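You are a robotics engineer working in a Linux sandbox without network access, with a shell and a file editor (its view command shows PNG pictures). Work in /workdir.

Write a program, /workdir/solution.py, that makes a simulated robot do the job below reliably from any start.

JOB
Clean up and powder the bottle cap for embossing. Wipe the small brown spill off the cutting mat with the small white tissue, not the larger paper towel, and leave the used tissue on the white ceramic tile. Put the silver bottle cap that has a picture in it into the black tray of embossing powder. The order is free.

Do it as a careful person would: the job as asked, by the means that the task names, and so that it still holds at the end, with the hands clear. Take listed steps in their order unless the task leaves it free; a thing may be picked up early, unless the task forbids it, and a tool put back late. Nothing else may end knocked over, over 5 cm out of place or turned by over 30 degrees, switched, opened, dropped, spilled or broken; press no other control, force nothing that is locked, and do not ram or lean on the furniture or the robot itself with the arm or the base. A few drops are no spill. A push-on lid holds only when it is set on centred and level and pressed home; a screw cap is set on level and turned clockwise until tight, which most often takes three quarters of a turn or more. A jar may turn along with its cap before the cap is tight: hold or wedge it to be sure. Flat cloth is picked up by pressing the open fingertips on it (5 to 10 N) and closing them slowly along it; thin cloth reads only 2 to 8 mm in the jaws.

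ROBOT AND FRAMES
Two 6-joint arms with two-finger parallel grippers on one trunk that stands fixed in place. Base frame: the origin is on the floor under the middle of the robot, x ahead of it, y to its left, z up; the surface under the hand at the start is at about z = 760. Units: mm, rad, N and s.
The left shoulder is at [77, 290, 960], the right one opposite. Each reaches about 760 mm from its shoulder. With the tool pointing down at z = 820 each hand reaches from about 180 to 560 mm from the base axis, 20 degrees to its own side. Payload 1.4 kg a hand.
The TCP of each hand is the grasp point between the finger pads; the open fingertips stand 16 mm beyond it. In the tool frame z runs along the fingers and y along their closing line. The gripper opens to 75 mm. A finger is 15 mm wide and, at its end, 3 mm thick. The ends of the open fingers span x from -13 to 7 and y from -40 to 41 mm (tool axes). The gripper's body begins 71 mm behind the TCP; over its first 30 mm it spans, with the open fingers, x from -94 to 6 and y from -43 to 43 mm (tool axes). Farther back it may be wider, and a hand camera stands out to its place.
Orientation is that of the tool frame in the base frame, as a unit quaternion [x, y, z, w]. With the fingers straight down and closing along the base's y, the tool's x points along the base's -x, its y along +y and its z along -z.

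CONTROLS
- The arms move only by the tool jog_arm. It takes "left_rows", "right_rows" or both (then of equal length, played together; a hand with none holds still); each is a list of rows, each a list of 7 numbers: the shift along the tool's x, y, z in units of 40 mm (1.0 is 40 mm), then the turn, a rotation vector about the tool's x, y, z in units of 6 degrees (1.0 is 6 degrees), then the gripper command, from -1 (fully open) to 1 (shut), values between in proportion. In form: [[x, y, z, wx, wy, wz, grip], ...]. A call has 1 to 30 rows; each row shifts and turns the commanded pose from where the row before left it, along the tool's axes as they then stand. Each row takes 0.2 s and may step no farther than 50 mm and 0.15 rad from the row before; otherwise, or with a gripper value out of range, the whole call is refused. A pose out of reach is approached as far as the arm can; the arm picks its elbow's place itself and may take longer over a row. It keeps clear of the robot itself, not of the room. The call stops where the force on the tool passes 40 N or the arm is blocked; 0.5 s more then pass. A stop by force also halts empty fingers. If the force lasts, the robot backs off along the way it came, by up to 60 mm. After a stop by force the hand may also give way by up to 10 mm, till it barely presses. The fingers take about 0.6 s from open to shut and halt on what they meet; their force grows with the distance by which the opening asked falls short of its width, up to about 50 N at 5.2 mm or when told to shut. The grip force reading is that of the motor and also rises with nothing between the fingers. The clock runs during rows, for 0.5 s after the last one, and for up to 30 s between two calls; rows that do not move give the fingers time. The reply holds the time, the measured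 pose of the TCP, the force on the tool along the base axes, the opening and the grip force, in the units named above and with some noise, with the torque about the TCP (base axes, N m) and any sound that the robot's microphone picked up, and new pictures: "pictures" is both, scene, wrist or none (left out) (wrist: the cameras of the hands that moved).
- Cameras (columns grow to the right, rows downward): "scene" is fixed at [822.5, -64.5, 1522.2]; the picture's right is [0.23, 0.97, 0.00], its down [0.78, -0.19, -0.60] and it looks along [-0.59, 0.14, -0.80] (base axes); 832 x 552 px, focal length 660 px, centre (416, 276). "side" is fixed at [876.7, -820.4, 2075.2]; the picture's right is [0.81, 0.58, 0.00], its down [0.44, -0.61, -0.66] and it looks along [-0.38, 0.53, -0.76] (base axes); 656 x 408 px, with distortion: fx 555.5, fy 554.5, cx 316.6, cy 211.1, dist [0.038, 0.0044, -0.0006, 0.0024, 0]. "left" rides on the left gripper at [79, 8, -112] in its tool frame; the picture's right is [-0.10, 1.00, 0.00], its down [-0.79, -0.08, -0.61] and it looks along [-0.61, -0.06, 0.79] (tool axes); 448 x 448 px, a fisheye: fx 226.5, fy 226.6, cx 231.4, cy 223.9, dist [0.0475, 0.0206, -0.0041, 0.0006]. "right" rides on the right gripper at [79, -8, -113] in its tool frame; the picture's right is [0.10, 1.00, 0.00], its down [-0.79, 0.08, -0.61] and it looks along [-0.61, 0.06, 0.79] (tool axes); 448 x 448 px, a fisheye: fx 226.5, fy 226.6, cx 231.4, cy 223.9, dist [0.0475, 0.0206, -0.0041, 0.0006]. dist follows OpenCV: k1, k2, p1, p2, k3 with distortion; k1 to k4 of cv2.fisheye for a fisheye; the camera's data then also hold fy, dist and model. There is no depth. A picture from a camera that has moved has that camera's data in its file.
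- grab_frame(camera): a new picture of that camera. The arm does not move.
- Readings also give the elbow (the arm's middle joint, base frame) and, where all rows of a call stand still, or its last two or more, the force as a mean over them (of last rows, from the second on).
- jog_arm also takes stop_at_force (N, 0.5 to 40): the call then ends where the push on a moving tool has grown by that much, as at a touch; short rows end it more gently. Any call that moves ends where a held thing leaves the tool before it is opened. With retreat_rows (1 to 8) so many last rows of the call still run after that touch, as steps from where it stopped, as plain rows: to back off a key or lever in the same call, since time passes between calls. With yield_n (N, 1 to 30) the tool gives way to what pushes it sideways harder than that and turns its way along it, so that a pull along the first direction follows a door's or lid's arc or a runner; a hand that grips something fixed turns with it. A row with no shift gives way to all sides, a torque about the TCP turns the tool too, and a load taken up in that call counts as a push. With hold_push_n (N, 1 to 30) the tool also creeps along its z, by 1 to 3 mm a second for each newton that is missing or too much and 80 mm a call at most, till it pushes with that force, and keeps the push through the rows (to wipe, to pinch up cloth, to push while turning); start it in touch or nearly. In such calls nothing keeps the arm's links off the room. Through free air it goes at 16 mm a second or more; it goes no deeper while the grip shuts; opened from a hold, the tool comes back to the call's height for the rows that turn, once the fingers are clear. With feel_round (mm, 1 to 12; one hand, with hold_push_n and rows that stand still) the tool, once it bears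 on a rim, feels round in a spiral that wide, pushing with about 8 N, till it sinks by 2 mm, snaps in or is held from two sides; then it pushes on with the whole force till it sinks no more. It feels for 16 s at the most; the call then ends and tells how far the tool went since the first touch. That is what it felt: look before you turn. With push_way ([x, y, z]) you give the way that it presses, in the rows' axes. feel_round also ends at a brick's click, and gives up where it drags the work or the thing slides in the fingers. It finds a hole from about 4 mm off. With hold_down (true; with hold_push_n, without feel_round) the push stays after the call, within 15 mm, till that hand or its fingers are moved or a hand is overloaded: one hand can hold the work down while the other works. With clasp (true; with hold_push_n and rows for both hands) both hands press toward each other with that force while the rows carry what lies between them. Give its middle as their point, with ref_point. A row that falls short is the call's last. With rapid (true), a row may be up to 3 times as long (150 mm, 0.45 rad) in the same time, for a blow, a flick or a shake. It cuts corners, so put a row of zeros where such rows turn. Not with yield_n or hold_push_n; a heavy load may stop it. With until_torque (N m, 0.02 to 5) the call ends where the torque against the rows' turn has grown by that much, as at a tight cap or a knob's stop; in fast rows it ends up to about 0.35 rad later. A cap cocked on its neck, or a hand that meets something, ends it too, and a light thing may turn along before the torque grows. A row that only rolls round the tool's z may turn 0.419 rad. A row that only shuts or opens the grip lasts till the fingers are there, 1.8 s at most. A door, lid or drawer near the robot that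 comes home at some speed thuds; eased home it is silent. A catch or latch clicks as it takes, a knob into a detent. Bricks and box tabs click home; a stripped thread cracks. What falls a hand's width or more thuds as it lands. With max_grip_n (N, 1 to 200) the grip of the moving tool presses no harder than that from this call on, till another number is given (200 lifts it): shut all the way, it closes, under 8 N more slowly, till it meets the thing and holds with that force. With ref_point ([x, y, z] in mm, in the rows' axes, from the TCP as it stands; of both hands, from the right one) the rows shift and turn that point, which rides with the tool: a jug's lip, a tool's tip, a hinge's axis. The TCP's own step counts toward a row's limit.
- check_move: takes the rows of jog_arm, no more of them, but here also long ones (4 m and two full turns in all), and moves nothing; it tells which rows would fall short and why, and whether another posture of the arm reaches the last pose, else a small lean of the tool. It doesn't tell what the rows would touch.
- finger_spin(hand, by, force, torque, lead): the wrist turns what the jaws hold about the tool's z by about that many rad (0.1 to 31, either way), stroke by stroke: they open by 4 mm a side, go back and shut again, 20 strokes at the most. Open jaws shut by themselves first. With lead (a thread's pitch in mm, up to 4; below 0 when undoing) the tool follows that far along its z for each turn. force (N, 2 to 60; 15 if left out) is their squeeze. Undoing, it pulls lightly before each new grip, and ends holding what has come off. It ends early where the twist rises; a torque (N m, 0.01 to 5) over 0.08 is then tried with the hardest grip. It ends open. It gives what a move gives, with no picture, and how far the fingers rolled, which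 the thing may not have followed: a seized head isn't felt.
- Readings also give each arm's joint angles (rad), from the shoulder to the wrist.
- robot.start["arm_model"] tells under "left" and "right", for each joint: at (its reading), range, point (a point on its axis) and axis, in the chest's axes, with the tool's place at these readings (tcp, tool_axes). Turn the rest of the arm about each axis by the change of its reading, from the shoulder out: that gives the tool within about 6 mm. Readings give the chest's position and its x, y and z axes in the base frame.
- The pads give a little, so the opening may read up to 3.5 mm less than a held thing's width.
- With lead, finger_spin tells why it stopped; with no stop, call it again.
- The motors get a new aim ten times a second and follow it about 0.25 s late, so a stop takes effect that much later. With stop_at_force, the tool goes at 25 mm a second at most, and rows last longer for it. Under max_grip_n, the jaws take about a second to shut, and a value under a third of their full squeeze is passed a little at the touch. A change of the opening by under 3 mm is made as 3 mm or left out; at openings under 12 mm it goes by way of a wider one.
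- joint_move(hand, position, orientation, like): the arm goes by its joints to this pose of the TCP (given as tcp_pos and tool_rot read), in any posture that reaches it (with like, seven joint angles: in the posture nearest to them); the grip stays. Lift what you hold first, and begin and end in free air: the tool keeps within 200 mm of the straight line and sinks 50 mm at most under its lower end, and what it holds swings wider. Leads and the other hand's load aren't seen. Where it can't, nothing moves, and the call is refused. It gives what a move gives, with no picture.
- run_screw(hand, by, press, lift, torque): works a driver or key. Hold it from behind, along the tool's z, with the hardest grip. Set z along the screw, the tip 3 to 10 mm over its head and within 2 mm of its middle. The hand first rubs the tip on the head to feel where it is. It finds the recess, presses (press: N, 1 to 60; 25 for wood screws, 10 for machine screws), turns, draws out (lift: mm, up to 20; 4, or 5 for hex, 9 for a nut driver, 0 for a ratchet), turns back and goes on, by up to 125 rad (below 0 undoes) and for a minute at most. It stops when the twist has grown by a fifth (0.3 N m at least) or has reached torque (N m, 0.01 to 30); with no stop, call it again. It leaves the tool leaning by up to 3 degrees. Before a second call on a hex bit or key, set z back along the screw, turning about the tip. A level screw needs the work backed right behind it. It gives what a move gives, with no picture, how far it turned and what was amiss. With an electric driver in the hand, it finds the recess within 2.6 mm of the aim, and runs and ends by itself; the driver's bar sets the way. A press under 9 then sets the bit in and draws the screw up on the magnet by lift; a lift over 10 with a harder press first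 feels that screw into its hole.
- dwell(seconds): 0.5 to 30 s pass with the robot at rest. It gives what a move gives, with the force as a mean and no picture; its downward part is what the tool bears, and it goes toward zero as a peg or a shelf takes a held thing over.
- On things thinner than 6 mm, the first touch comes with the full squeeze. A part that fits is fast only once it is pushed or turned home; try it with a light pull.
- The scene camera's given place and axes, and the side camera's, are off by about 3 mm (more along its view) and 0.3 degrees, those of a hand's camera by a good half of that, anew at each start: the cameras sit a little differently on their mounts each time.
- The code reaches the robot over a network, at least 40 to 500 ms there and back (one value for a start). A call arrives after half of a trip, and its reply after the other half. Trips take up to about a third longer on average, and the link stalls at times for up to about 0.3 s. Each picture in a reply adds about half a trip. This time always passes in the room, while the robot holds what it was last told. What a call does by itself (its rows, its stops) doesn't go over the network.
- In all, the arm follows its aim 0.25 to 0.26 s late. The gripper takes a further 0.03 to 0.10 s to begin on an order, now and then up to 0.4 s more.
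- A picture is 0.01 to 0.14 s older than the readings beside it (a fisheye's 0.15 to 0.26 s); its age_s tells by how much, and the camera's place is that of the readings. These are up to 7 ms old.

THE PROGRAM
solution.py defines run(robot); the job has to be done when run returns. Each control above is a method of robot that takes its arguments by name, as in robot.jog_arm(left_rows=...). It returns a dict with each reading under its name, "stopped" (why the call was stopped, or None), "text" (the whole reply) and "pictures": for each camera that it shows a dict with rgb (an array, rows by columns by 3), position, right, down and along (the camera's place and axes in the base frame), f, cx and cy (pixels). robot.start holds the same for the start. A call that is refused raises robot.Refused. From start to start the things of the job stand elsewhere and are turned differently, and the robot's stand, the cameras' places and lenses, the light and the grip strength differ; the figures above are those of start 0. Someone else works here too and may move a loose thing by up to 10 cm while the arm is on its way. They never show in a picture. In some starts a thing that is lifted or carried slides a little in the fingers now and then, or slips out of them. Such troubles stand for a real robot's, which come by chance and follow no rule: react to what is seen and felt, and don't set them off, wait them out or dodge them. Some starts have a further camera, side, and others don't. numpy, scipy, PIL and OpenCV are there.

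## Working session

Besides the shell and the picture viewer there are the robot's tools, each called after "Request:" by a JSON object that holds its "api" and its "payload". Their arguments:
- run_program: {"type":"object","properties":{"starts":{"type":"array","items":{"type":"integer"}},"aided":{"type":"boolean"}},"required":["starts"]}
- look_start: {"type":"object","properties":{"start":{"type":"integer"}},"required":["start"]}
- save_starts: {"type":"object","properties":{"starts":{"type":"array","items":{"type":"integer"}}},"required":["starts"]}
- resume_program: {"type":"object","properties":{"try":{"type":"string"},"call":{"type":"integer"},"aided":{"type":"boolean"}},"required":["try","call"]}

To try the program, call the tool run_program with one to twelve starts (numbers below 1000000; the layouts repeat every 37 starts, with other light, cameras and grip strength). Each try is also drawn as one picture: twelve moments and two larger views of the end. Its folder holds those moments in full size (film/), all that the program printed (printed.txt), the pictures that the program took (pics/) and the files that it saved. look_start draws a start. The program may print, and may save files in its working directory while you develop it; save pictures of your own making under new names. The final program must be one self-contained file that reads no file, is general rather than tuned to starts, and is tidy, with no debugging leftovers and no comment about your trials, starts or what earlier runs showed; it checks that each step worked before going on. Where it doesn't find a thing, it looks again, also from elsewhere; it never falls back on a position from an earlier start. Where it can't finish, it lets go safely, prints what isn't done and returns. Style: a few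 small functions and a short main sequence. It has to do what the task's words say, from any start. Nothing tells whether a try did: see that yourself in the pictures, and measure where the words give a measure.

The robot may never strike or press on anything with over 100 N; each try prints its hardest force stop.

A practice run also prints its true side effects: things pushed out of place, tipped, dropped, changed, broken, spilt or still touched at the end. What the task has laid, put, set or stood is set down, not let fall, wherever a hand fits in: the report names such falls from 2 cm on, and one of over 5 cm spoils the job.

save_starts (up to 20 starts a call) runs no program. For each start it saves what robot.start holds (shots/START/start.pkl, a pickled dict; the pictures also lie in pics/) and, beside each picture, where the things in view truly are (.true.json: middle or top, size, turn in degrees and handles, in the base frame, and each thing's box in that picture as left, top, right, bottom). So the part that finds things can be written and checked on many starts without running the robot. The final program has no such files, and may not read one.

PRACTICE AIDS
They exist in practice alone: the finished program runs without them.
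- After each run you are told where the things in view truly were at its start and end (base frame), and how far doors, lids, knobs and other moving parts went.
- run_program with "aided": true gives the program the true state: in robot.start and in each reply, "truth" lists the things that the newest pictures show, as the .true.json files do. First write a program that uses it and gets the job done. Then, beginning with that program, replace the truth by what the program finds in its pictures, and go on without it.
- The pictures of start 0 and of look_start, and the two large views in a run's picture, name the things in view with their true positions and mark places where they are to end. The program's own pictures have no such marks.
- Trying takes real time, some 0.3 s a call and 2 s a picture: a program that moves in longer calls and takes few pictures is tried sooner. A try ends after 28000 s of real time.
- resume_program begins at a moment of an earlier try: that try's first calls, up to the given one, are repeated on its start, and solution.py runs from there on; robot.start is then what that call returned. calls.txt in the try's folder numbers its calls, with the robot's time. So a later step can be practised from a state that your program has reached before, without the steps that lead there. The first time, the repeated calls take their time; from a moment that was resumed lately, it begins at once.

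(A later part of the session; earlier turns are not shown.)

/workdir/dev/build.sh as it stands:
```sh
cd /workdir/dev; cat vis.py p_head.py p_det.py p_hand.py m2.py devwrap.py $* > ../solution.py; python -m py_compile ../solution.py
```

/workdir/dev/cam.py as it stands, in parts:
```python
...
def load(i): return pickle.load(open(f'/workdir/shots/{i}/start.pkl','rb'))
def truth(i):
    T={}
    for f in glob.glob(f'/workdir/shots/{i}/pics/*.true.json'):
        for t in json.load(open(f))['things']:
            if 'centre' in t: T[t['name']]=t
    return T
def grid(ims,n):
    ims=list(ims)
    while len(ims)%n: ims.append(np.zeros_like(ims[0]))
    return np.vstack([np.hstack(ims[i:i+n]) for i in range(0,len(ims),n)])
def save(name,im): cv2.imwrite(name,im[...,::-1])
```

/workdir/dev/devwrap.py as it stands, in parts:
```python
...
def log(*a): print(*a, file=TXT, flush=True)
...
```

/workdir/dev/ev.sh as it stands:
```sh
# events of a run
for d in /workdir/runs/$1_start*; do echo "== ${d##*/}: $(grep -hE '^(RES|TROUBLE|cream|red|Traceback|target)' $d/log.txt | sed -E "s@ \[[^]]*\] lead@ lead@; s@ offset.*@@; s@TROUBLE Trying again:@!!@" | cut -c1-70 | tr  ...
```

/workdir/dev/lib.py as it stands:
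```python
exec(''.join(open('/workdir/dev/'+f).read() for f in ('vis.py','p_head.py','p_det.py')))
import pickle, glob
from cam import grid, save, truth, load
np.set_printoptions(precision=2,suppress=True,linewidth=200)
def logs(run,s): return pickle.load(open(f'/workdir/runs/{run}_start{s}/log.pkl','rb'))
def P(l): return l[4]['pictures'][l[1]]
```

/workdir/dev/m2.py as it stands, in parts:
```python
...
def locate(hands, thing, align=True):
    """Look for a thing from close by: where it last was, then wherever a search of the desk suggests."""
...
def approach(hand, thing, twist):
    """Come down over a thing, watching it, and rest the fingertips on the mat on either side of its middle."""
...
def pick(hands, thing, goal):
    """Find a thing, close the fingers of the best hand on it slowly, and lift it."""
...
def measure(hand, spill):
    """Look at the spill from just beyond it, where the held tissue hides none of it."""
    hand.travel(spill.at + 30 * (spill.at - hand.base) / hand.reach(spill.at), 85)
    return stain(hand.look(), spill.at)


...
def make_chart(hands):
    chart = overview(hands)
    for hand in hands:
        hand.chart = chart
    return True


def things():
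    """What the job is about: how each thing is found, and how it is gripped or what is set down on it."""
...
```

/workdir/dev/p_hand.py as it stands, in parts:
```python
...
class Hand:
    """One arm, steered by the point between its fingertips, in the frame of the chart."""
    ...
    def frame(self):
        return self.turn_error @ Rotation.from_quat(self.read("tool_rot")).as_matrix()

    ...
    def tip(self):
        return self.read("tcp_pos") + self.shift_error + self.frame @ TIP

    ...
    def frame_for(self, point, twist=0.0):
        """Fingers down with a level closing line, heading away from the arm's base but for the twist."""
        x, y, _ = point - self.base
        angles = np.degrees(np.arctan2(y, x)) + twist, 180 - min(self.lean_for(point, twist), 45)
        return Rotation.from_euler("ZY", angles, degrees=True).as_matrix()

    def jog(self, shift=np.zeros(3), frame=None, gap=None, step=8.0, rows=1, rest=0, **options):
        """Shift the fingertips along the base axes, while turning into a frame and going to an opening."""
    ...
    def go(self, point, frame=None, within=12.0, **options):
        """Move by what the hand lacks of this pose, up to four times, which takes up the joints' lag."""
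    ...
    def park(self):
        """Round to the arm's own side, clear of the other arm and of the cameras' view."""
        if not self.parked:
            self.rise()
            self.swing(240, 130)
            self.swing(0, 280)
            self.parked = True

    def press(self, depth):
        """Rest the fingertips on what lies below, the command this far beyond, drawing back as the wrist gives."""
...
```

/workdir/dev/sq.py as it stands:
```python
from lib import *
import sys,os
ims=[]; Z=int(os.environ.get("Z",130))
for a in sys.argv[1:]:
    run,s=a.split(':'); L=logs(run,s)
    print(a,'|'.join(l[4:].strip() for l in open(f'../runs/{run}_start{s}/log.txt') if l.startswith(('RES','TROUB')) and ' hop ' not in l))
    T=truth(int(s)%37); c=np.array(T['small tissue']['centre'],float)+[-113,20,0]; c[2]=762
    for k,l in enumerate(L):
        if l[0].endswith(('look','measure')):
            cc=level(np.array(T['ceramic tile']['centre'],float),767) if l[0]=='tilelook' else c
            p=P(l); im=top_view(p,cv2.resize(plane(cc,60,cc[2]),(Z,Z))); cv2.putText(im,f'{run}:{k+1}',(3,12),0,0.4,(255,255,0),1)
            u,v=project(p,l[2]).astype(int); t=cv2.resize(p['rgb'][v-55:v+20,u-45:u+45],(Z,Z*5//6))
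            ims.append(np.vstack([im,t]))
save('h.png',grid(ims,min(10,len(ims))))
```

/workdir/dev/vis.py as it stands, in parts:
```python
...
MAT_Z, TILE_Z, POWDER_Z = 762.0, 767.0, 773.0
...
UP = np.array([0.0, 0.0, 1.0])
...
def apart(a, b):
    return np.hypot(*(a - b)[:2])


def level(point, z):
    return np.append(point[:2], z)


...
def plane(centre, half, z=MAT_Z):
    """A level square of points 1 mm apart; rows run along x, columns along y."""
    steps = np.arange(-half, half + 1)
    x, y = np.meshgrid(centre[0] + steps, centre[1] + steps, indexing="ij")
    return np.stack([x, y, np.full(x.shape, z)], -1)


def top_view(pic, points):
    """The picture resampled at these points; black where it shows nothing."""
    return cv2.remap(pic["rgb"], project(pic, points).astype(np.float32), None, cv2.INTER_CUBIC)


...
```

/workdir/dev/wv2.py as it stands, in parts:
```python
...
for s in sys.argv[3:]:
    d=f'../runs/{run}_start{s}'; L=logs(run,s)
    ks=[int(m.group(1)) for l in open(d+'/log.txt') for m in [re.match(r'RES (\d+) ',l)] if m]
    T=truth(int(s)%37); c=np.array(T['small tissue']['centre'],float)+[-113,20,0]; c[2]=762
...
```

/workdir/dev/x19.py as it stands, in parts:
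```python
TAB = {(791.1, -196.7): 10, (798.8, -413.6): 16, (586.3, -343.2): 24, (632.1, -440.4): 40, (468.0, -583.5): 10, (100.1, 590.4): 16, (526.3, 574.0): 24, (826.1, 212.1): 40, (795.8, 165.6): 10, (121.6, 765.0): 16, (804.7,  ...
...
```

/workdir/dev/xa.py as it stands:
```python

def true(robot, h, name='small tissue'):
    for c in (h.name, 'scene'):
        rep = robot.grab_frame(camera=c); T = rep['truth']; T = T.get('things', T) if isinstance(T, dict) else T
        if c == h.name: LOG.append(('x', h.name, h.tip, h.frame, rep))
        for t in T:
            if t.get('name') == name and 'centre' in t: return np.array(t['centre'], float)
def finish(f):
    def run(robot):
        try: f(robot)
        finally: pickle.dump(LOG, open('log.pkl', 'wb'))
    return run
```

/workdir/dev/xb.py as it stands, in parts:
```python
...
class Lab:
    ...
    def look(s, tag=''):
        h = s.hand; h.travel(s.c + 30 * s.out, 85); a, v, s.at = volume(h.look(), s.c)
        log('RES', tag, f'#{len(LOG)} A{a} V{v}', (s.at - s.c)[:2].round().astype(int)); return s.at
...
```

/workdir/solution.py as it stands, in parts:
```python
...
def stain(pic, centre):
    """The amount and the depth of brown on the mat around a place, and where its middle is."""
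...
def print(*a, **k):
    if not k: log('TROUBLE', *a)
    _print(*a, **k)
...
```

View /workdir/dev/h.png

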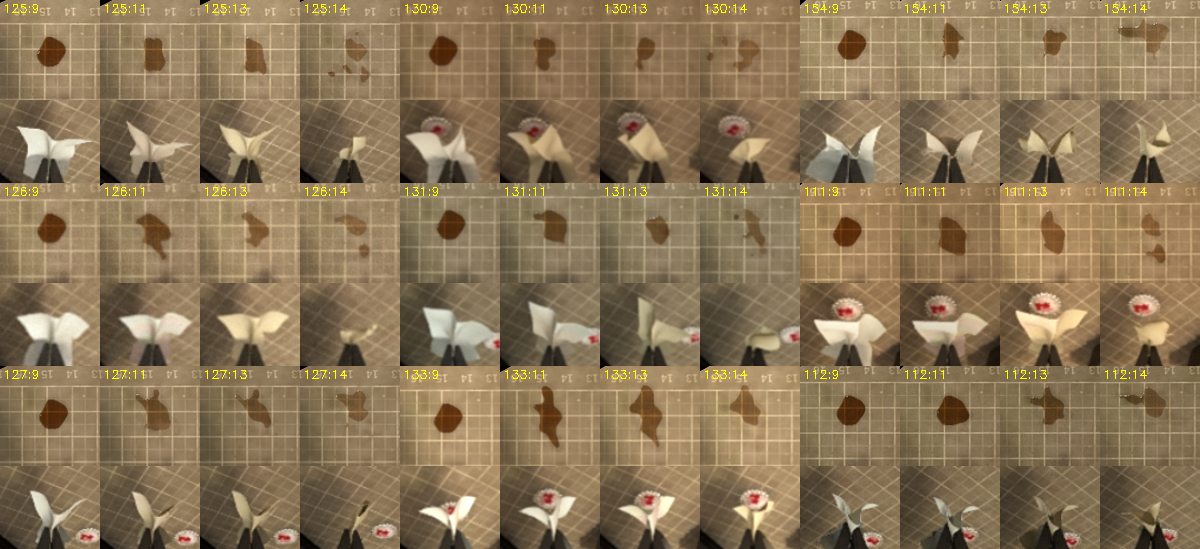

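```bash
cd /workdir/dev; cat > mk.py <<'E'
import json,glob,sys
# mk.py file start=variant ... : prints the table of variants by start
tab={}
for a in sys.argv[1:]:
    s,v=a.split('='); d=sorted(glob.glob(f'../runs/*_start{s}/pics/000_scene.json'))[0]
    p=json.load(open(d))['position']; tab[(round(p[0],1),round(p[1],1))]=eval(v)
open('tabv.py','w').write(f'''TAB = {tab}
def variant(robot):
    p = robot.start['pictures']['scene']['position']; v = TAB[min(TAB, key=lambda k: np.hypot(k[0] - p[0], k[1] - p[1]))]
    log('RES variant', v); return v
X, Y = np.eye(3)[:2]
''')
E
cat > x20.py <<'E'
@finish
def run(robot):
    speed, stay = variant(robot)
    hands = [Hand(robot, name) for name in ("left", "right")]
    spill, tissue, tile, cap, tray = things(); tissue.opening = 26; tissue.depth = 9
    make_chart(hands); locate(hands, spill); c = level(spill.at, MAT_Z)
    locate(hands, tissue); hand = hands[1]; measure(hand, spill)
    approach(hand, tissue, 0); frame = hand.frame
    def drag(q, speed):
        p = level(hand.tip, MAT_Z); n = int(np.ceil(apart(p, q) / 20)); zs = []
        for i in range(1, n + 1):
            hand.jog(level(p + (q - p) * i / n - hand.tip, -4), step=speed * 0.2); zs.append(hand.tip[2] - MAT_Z)
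        log('RES z%.0f..%.0f' % (min(zs), max(zs)), (hand.tip - c).round()[:2])
    def down(p):
        for h, w in ((30, 8), (16, 6), (6, 3)): hand.go(p + h * UP, frame, w)
        hand.press(9)
    drag(c - 62 * Y + 5 * X, 25); hand.look(False)
    for sign in (1, -1, 1):
        if stay:
            drag(c + 5 * X, speed); hand.jog(25 * UP); robot.dwell(seconds=stay); hand.look(False); down(c + 5 * X)
        drag(c + sign * 68 * Y + 5 * X, speed); p = level(hand.tip, MAT_Z)
        hand.jog(25 * UP); measure(hand, spill); down(p)
    hand.jog(30 * UP)
E
python mk.py "126=(25,0)" "129=(5,0)" "131=(15,20)"; sh build.sh xa.py tabv.py x20.py
```

```text
(no output)
```

Request:
{"api": "run_program", "payload": {"starts": [126,129,131]}}

```text
start 126: the program ran to its end; ended at 162 s after 89 calls; force stops 0; side effects: none; picture: runs/067_start126/film.png
truly, at the start (base frame, mm): small tissue middle [565.0, -89.0, 763.0], its own corners [[529.0, -79.0, 762.0], [546.0, -121.0, 762.0], [601.0, -99.0, 762.0], [585.0, -57.0, 762.0]], 100% lying open; ceramic tile top [300.0, -150.0, 767.0], turned -93.0 degrees; picture bottle cap middle [469.0, 56.0, 764.0], turned 60.0 degrees; powder tray middle [493.0, 248.0, 783.0], turned 153.0 degrees; ceramic tile middle [300.0, -150.0, 763.0], turned -90.0 degrees; circle punch middle [583.0, -243.0, 787.0], turned 78.0 degrees; punch lever middle [588.0, -272.0, 797.0], turned to -0.0 degrees (shut 0.0, open 14.0); teaspoon middle [502.0, 420.0, 768.0], turned 0.0 degrees; blank bottle cap middle [637.0, -272.0, 776.0], turned -90.0 degrees; tweezers middle [478.0, -458.0, 764.0], turned 0.0 degrees; ink pad lid middle [662.0, -48.0, 775.0], turned 59.0 degrees; embossing ink pad middle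 [662.0, -48.0, 768.0], turned 59.0 degrees; tweezers leaf middle [480.0, -464.0, 764.0], turned to -0.0 degrees (shut 0.0, open 5.0)
truly, at the end (base frame, mm): small tissue middle [440.0, 43.0, 766.0], its own corners [[420.0, 41.0, 762.0], [446.0, 36.0, 773.0], [432.0, 64.0, 777.0], [453.0, 52.0, 766.0]], 33% lying open; ceramic tile top [300.0, -150.0, 767.0], turned -93.0 degrees; picture bottle cap middle [474.0, 62.0, 764.0], turned 50.0 degrees; powder tray middle [493.0, 248.0, 783.0], turned 153.0 degrees; ceramic tile middle [300.0, -150.0, 763.0], turned -90.0 degrees; ink pad lid middle [662.0, -48.0, 775.0], turned 59.0 degrees; embossing ink pad middle [662.0, -48.0, 768.0], turned 59.0 degrees; cutting mat middle [701.0, -50.0, 761.0], turned -90.0 degrees; circle punch middle [583.0, -243.0, 787.0], turned 78.0 degrees; punch lever middle [588.0, -272.0, 797.0], turned to -0.0 degrees (shut 0.0, open 14.0); lighter safety switch middle [728.0, -123.0, 772.0], slid to 0.0 (shut 0.0, open 5.0); blank bottle cap middle [637.0, -272.0, 776.0], turned -90.0 degrees; picture sheet middle [755.0, 113.0, 762.0], its own corners [[678.0, 244.0, 762.0], [604.0, 108.0, 762.0], [831.0, -18.0, 762.0], [906.0, 118.0, 762.0]], 100% lying open; paper towel middle [779.0, -80.0, 762.0], its own corners [[796.0, 0.0, 762.0], [704.0, -114.0, 762.0], [761.0, -160.0, 762.0], [853.0, -46.0, 762.0]], 100% lying open; utility lighter middle [802.0, -128.0, 772.0], turned -90.0 degrees; lighter trigger middle [773.0, -134.0, 773.0], slid to -0.0 (shut 0.0, open 8.0)
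truly, parts that move: punch lever turns from 0 (shut) to 14 (open) degrees: -0 at the start, -0 to -0 on the way, -0 at the end; tweezers leaf turns from 0 (shut) to 5 (open) degrees: -0 at the start, -0 to -0 on the way, -0 at the end; heat tool switch slides from 0 (shut) to 12 (open) mm: 0 at the start, 0 to 0 on the way, 0 at the end; lighter safety switch slides from 0 (shut) to 5 (open) mm: 0 at the start, 0 to 0 on the way, 0 at the end; lighter trigger slides from 0 (shut) to 8 (open) mm: -0 at the start, -0 to -0 on the way, -0 at the end

start 129: the program ran to its end; ended at 272 s after 97 calls; force stops 0; side effects: wipe is still touched; picture: runs/067_start129/film.png
truly, at the start (base frame, mm): small tissue middle [565.0, -39.0, 763.0], its own corners [[529.0, -29.0, 762.0], [546.0, -71.0, 762.0], [601.0, -49.0, 762.0], [585.0, -7.0, 762.0]], 100% lying open; ceramic tile top [300.0, -100.0, 767.0], turned -93.0 degrees; picture bottle cap middle [570.0, 95.0, 764.0], turned -66.0 degrees; powder tray middle [515.0, 244.0, 783.0], turned -99.0 degrees; ceramic tile middle [300.0, -100.0, 763.0], turned -90.0 degrees; punch lever middle [589.0, -222.0, 797.0], turned to -0.0 degrees (shut 0.0, open 14.0); circle punch middle [583.0, -193.0, 787.0], turned 78.0 degrees
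truly, at the end (base frame, mm): small tissue middle [437.0, 65.0, 764.0], its own corners [[432.0, 50.0, 762.0], [441.0, 37.0, 762.0], [457.0, 72.0, 769.0], [441.0, 92.0, 762.0]], 42% lying open; ceramic tile top [300.0, -100.0, 767.0], turned -93.0 degrees; picture bottle cap middle [570.0, 97.0, 764.0], turned -66.0 degrees; powder tray middle [516.0, 246.0, 783.0], turned -99.0 degrees; ceramic tile middle [300.0, -100.0, 763.0], turned -90.0 degrees; ink pad lid middle [662.0, 3.0, 775.0], turned 59.0 degrees; embossing ink pad middle [662.0, 3.0, 768.0], turned 59.0 degrees; cutting mat middle [701.0, 1.0, 761.0], turned -90.0 degrees; circle punch middle [583.0, -191.0, 787.0], turned 78.0 degrees; punch lever middle [588.0, -220.0, 797.0], turned to -0.0 degrees (shut 0.0, open 14.0); lighter safety switch middle [728.0, -72.0, 772.0], slid to 0.0 (shut 0.0, open 5.0); picture sheet middle [755.0, 164.0, 762.0], its own corners [[679.0, 295.0, 762.0], [604.0, 159.0, 762.0], [832.0, 33.0, 762.0], [907.0, 169.0, 762.0]], 100% lying open; paper towel middle [779.0, -30.0, 762.0], its own corners [[796.0, 51.0, 762.0], [704.0, -64.0, 762.0], [762.0, -110.0, 762.0], [853.0, 4.0, 762.0]], 100% lying open; utility lighter middle [802.0, -78.0, 772.0], turned -90.0 degrees; lighter trigger middle [773.0, -84.0, 773.0], slid to -0.0 (shut 0.0, open 8.0); wooden block middle [670.0, -234.0, 768.0], turned -12.0 degrees
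truly, parts that move: punch lever turns from 0 (shut) to 14 (open) degrees: -0 at the start, -0 to -0 on the way, -0 at the end; tweezers leaf turns from 0 (shut) to 5 (open) degrees: -0 at the start, -0 to -0 on the way, -0 at the end; heat tool switch slides from 0 (shut) to 12 (open) mm: 0 at the start, 0 to 0 on the way, 0 at the end; lighter safety switch slides from 0 (shut) to 5 (open) mm: 0 at the start, 0 to 0 on the way, 0 at the end; lighter trigger slides from 0 (shut) to 8 (open) mm: -0 at the start, -0 to -0 on the way, -0 at the end

start 131: the program ran to its end; ended at 288 s after 129 calls; force stops 0; side effects: none; picture: runs/067_start131/film.png
truly, at the start (base frame, mm): small tissue middle [615.0, -89.0, 763.0], its own corners [[579.0, -79.0, 762.0], [596.0, -121.0, 762.0], [651.0, -99.0, 762.0], [635.0, -57.0, 762.0]], 100% lying open; ceramic tile top [350.0, -150.0, 767.0], turned -93.0 degrees; picture bottle cap middle [588.0, 39.0, 764.0], turned 96.0 degrees; powder tray middle [529.0, 246.0, 783.0], turned 50.0 degrees; ceramic tile middle [350.0, -150.0, 763.0], turned -90.0 degrees; punch lever middle [638.0, -272.0, 797.0], turned to -0.0 degrees (shut 0.0, open 14.0); circle punch middle [633.0, -243.0, 787.0], turned 78.0 degrees; tweezers middle [528.0, -458.0, 764.0], turned 0.0 degrees
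truly, at the end (base frame, mm): small tissue middle [492.0, -32.0, 763.0], its own corners [[473.0, -43.0, 762.0], [492.0, -34.0, 763.0], [503.0, -33.0, 762.0], [500.0, -17.0, 762.0]], 18% lying open; ceramic tile top [350.0, -150.0, 767.0], turned -93.0 degrees; picture bottle cap middle [588.0, 39.0, 764.0], turned 96.0 degrees; powder tray middle [529.0, 246.0, 783.0], turned 50.0 degrees; ceramic tile middle [350.0, -150.0, 763.0], turned -90.0 degrees; ink pad lid middle [712.0, -48.0, 775.0], turned 59.0 degrees; embossing ink pad middle [712.0, -48.0, 768.0], turned 59.0 degrees; cutting mat middle [751.0, -50.0, 761.0], turned -90.0 degrees; circle punch middle [633.0, -243.0, 787.0], turned 78.0 degrees; punch lever middle [638.0, -272.0, 797.0], turned to -0.0 degrees (shut 0.0, open 14.0); lighter safety switch middle [778.0, -123.0, 772.0], slid to 0.0 (shut 0.0, open 5.0); blank bottle cap middle [687.0, -272.0, 776.0], turned -90.0 degrees; picture sheet middle [805.0, 113.0, 762.0], its own corners [[729.0, 244.0, 762.0], [654.0, 108.0, 762.0], [881.0, -18.0, 762.0], [956.0, 118.0, 762.0]], 100% lying open; paper towel middle [829.0, -80.0, 762.0], its own corners [[846.0, 0.0, 762.0], [754.0, -114.0, 762.0], [811.0, -160.0, 762.0], [903.0, -46.0, 762.0]], 100% lying open; utility lighter middle [852.0, -128.0, 772.0], turned -90.0 degrees; lighter trigger middle [823.0, -134.0, 773.0], slid to -0.0 (shut 0.0, open 8.0)
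truly, parts that move: punch lever turns from 0 (shut) to 14 (open) degrees: -0 at the start, -0 to -0 on the way, -0 at the end; tweezers leaf turns from 0 (shut) to 5 (open) degrees: -0 at the start, -0 to -0 on the way, -0 at the end; heat tool switch slides from 0 (shut) to 12 (open) mm: 0 at the start, 0 to 0 on the way, 0 at the end; lighter safety switch slides from 0 (shut) to 5 (open) mm: 0 at the start, 0 to 0 on the way, 0 at the end; lighter trigger slides from 0 (shut) to 8 (open) mm: -0 at the start, -0 to -0 on the way, -0 at the end
```

```bash
cd /workdir/dev; sh ev.sh 067 400 | sed 's/RES //g'; cat > wv3.py <<'E'
# all looks from the first measure on: wide top view
from lib import *
import sys,os,glob,re
ims=[]; Z=int(os.environ.get('Z',200)); H=int(os.environ.get('H',95))
run=sys.argv[1]; N=int(sys.argv[2])
for s in sys.argv[3:]:
    d=f'../runs/{run}_start{s}'; L=logs(run,s)
    ks=[int(m.group(1)) for l in open(d+'/log.txt') for m in [re.match(r'RES (\d+) ',l)] if m]
    T=truth(int(s)%37); c=np.array(T['small tissue']['centre'],float)+[-113,20,0]; c[2]=762
    for k in ([None]*N+ks)[-N:]:
        if k is None: ims.append(np.zeros((Z,Z,3),np.uint8)); continue
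        l=L[k-1]; p=P(l); im=top_view(p,cv2.resize(plane(c,H,762),(Z,Z))); cv2.putText(im,f'{s}:{k}',(3,12),0,0.4,(255,255,0),1); ims.append(im)
save('h.png',grid(ims,int(os.environ.get('C',N))))
E
Z=260 python wv3.py 067 4 126 129 131
```

```text
== 067_start126: variant (25, 0)|6 630 1.28|target tissue lead 0.1 lean 21|z-1..1 [  7. -62.]|z-1..5 [-3. 63.]|10 212 0.57|z-2..1 [  4. -63.]|11 205 0.55|z1..5 [ 6. 72.]|12 220 0.56|
== 067_start129: variant (5, 0)|6 718 1.44|target tissue lead -0.6 lean 27|z4..4 [  8. -60.]|z4..7 [-1. 54.]|10 157 0.47|z3..6 [  5. -64.]|11 150 0.46|z3..7 [ 6. 68.]|12 150 0.44|
== 067_start131: variant (15, 20)|6 646 1.29|target tissue lead -0.7 lean 32|z-0..1 [  8. -61.]|z-0..1 [  8. -20.]|z0..1 [ 6. 65.]|11 133 0.56|z-0..1 [ 9. -5.]|z-1..0 [ 10. -71.]|13 134 0.55|z-1..-0 [8. 0.]|z-0..0 [ 8. 67.]|15 127 0.56|
```

View /workdir/dev/h.png

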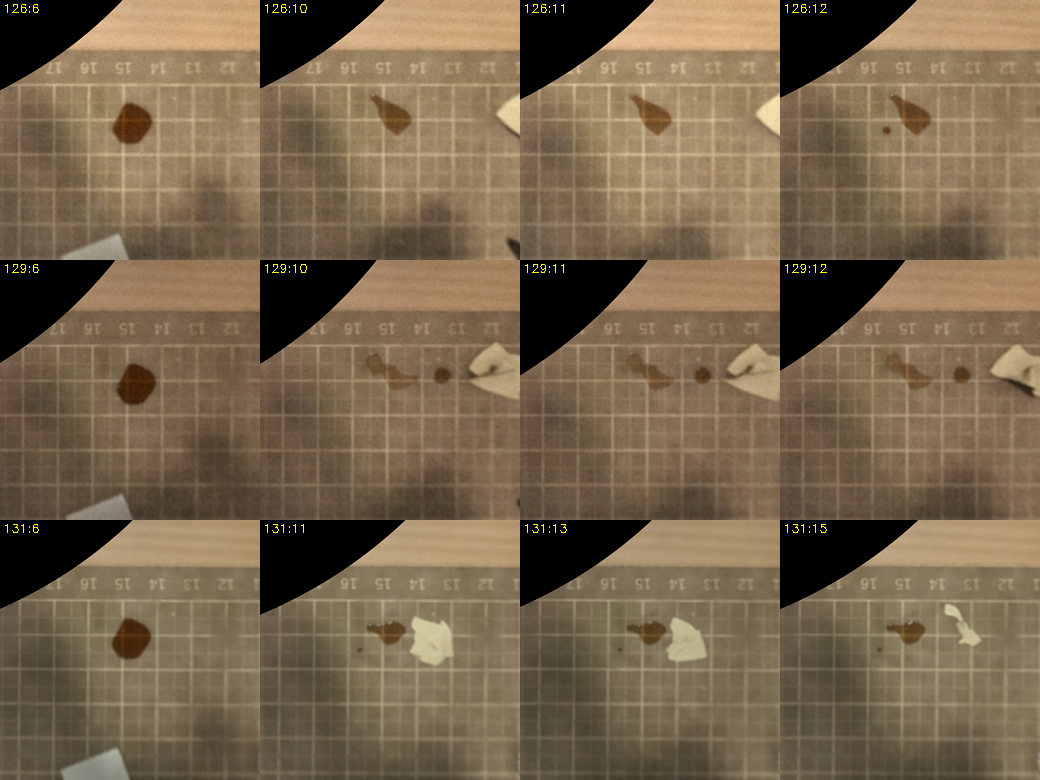

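```bash
cd /workdir/dev; cat df.py; tail -n 12 ../runs/049_start2/solution.py; tail -n 9 ../runs/063_start2/solution.py; cat > cm.py <<'E'
from lib import *
import sys
for a in sys.argv[1:]:
    run,s=a.split(':'); L=logs(run,s)
    c=np.array(truth(int(s)%37)['small tissue']['centre'],float)+[-113,20,0]; c[2]=762
    print(a,*['%d/%.2f'%tuple(stain(P(l),c)[0]) for l in L if l[0].endswith(('look','measure')) and l[0] not in('tilelook','peeklook')])
E
python cm.py 046:2 046:3 047:3 048:2 049:2 057:2 058:2 059:2 060:2 061:2 063:2
```

```text
from lib import *
import sys
c=np.array([452.,-19,762])
def lv(run,s,k):
    p=P(logs(run,s)[k-1]); v=top_view(p,plane(c+[10,0,0],85)).astype(np.float32)
    l=np.log(cv2.GaussianBlur(v,(0,0),1.3)+1); return l[...,0]-l[...,2]
ref=lv('048',2,2); out=[]
ref[cv2.dilate((ref>np.median(ref)+0.3).astype(np.uint8),disc(4))>0]=np.nan
ref=np.nan_to_num(ref,nan=np.nanmedian(ref[55:100,60:110]))
for a in sys.argv[1:]:
  run,ks=a.split(':')
  for k in ks.split(','):
    d=lv(run,2,int(k))-ref; d-=np.median(d[50:125])
    w=d[30:122,10:160]; m=cv2.dilate(cv2.morphologyEx((w>0.06).astype(np.uint8),cv2.MORPH_OPEN,disc(1)),disc(2))>0
    t='%s:%s sum %.0f A %d'%(run,k,w[m].sum(),(w>0.08).sum()); print(t,end=' | ')
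    im=cv2.applyColorMap(np.clip((w+0.04)/0.44*255,0,255).astype(np.uint8),cv2.COLORMAP_TURBO)
    im=cv2.resize(im,None,fx=1.7,fy=1.7); cv2.putText(im,t,(3,14),0,0.45,(255,255,255),1); out.append(im[...,::-1])
save('h.png',grid(out,min(5,len(out))))
    h = b.hand
    if h.tip[2] < MAT_Z + 12: h.jog(up * UP + (p + z * UP - h.tip) * [0, 0, 1], step=12); h.go(p + (z + up) * UP, b.frame, 8, step=20)
    else: h.go(p + 30 * UP, b.frame, 5); h.go(p + (z + 10) * UP, b.frame, 3)
    h.go(p + z * UP, b.frame, 4)
    if t: b.robot.dwell(seconds=t)
    log('RES hop t=%.0f' % h.reading['time'], (h.tip - b.c).round().astype(int))
@finish
def run(robot):
    b = Lab(robot, '046', 2)
    hop(b, b.c - 24 * b.side, 3, 4); hop(b, b.c + 22 * b.side, 3, 3); b.hand.jog(30 * UP, step=15); b.look('wings')
    hop(b, b.at, 3, 8); b.hand.jog(30 * UP, step=15); b.look('mid')
    hop(b, b.at - 18 * b.out, 3, 8); b.hand.jog(30 * UP, step=15); b.look('front')
def run(robot):
    b = Lab(robot, '046', 2); h = b.hand; h.held = None
    down(b, 0 * X, 6); robot.dwell(seconds=4)
    for rep in range(3):
        if rep: down(b, 8 * X, 5)
        zs = []
        for x, s in zip((0, 8, 16, 8), (1, -1) * 2):
            h.jog(b.c + x * X + s * 42 * Y + 4 * UP - h.tip, b.frame, step=10); zs.append(h.tip[2] - MAT_Z)
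        h.jog(30 * UP, step=15); b.look('z%.0f..%.0f' % (min(zs), max(zs)))
046:2 690/1.31 675/1.25 672/1.24 686/1.26 690/1.25 683/1.25 685/1.28 450/0.71 303/0.52 246/0.47 151/0.47 178/0.46 188/0.46 179/0.42 180/0.42
046:3 695/1.36 688/1.36 699/1.37 715/1.41 377/0.66 256/0.53 84/0.42
047:3 85/0.42 79/0.34 74/0.34 61/0.31 60/0.29 65/0.38
048:2 668/1.24 621/1.02 392/0.78 187/0.41 161/0.38
049:2 170/0.50 120/0.32 107/0.33
057:2 110/0.33 101/0.32 108/0.32 105/0.32 126/0.33 131/0.31 154/0.32
058:2 136/0.35 167/0.33 164/0.32 144/0.35
059:2 92/0.35 150/0.24 151/0.22 153/0.27 151/0.26
060:2 132/0.22
061:2 170/0.22 168/0.19 166/0.21 164/0.19 161/0.19
063:2 130/0.31 128/0.39 115/0.23
```

```bash
cd /workdir/dev; Z=120 python sq.py 046:3 047:3 048:2 049:2 >/dev/null; grep -rl "laid on" ../runs/0{46,47,48,49,57}* | head; tail -n 8 ../runs/047_start3/solution.py; tail -n 8 ../runs/048_start2/solution.py
```

```text
def P0(l): return l[4]['pictures'][l[1]]
@finish
def run(robot):
    b = Lab(robot, '046', 3); b.look('start')
    for name, d in (('-s', -b.side), ('+s', b.side), ('+o', b.out), ('-o', -b.out)):
        for r in ((20,)):
            b.dab(b.at + r * d, 3, 6); b.look(f'{name}{r}')
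    b.dab(b.at, 3, 20); b.look('mid')
def P0(l): return l[4]['pictures'][l[1]]
@finish
def run(robot):
    b = Lab(robot, '046', 2); b.look('start'); Y = np.array([0, 1., 0])
    b.dab(b.c - 45 * Y, 3, 5); b.look('-45')
    b.dab(b.c - 35 * Y, 3, 5); b.look('-35')
    b.dab(b.c, 3, 30); b.look('mid')
    b.dab(b.at, 3, 20); b.look('mid')
```

View /workdir/dev/h.png

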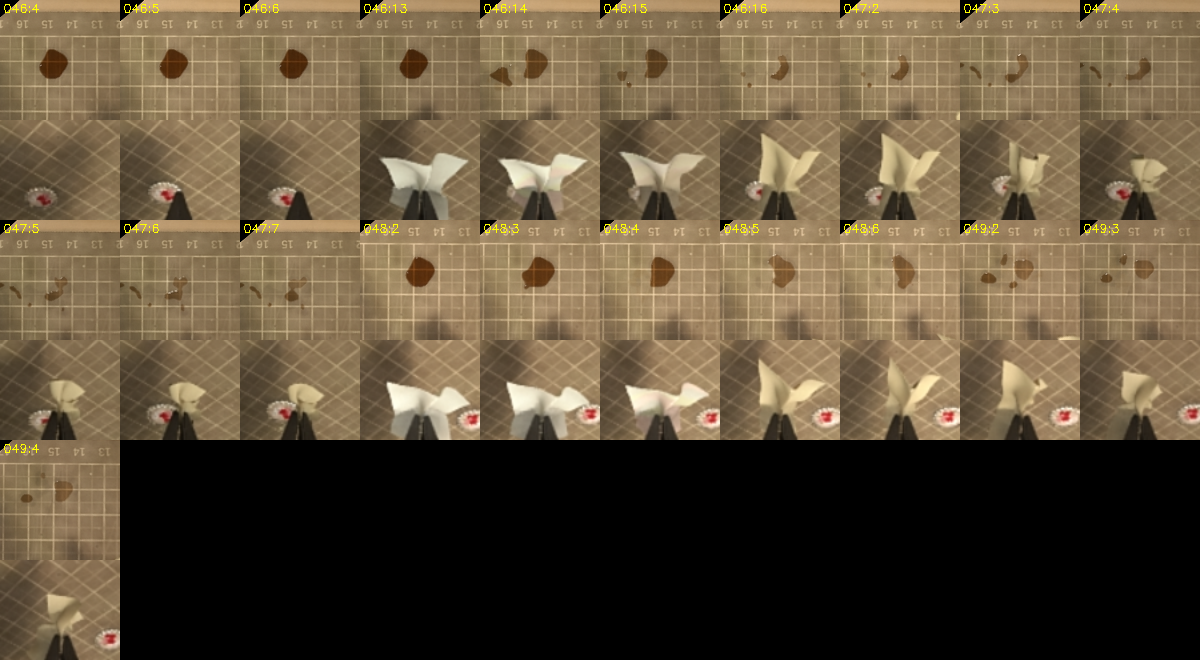

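```bash
cd /workdir/dev; cat > x21.py <<'E'
@finish
def run(robot):
    v = variant(robot)
    hands = [Hand(robot, name) for name in ("left", "right")]
    spill, tissue, tile, cap, tray = things()
    make_chart(hands); locate(hands, spill)
    hand = pick(hands, tissue, spill.at)
    _, c = measure(hand, spill); frame = hand.frame_for(c); side = frame[:, 1]; out = np.cross(side, UP)
    def dab(p, t, z=3):
        if hand.tip[2] < MAT_Z + 12:
            hand.jog(19 * UP, step=12); hand.go(p + 19 * UP, frame, 8, step=20)
        else:
            hand.go(p + 30 * UP, frame, 5); hand.look(); hand.go(p + 13 * UP, frame, 3)
        hand.go(p + z * UP, frame, 3)
        if t: robot.dwell(seconds=t)
    def check():
        hand.jog(30 * UP, step=15); return measure(hand, spill)[1]
    if v == 1:
        dab(c - 24 * side, 4); dab(c + 22 * side, 3); at = check()
        dab(at, 8); at = check(); dab(at - 18 * out, 8); at = check()
    if v == 2:
        dab(c - 30 * side - 16 * out, 6); dab(c + 30 * side - 16 * out, 6); dab(c - 26 * side + 14 * out, 5); dab(c + 26 * side + 14 * out, 5); at = check()
        dab(at - 15 * side, 6); at = check(); dab(at + 15 * side, 6); at = check()
    if v == 3:
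        at = c
        for sign in (1, -1, 1):
            dab(at - sign * 45 * side - 4 * out, 0, 4)
            for s in (-22, 0, 22, 45): hand.jog(at + sign * s * side - 4 * out + 4 * UP - hand.tip, frame, step=1.5)
            at = check()
    dab(at, 0, 5)
    for x, s in zip((0, 8, 16, 8), (1, -1) * 5): hand.jog(at + [x, s * 42, 4] - hand.tip, frame, step=10)
    check(); hand.park()
E
python mk.py 125=1 126=1 133=1 112=1 130=2 131=2 154=2 111=2 124=3 127=3 129=3 134=3; sh build.sh xa.py tabv.py x21.py
```

```text
(no output)
```

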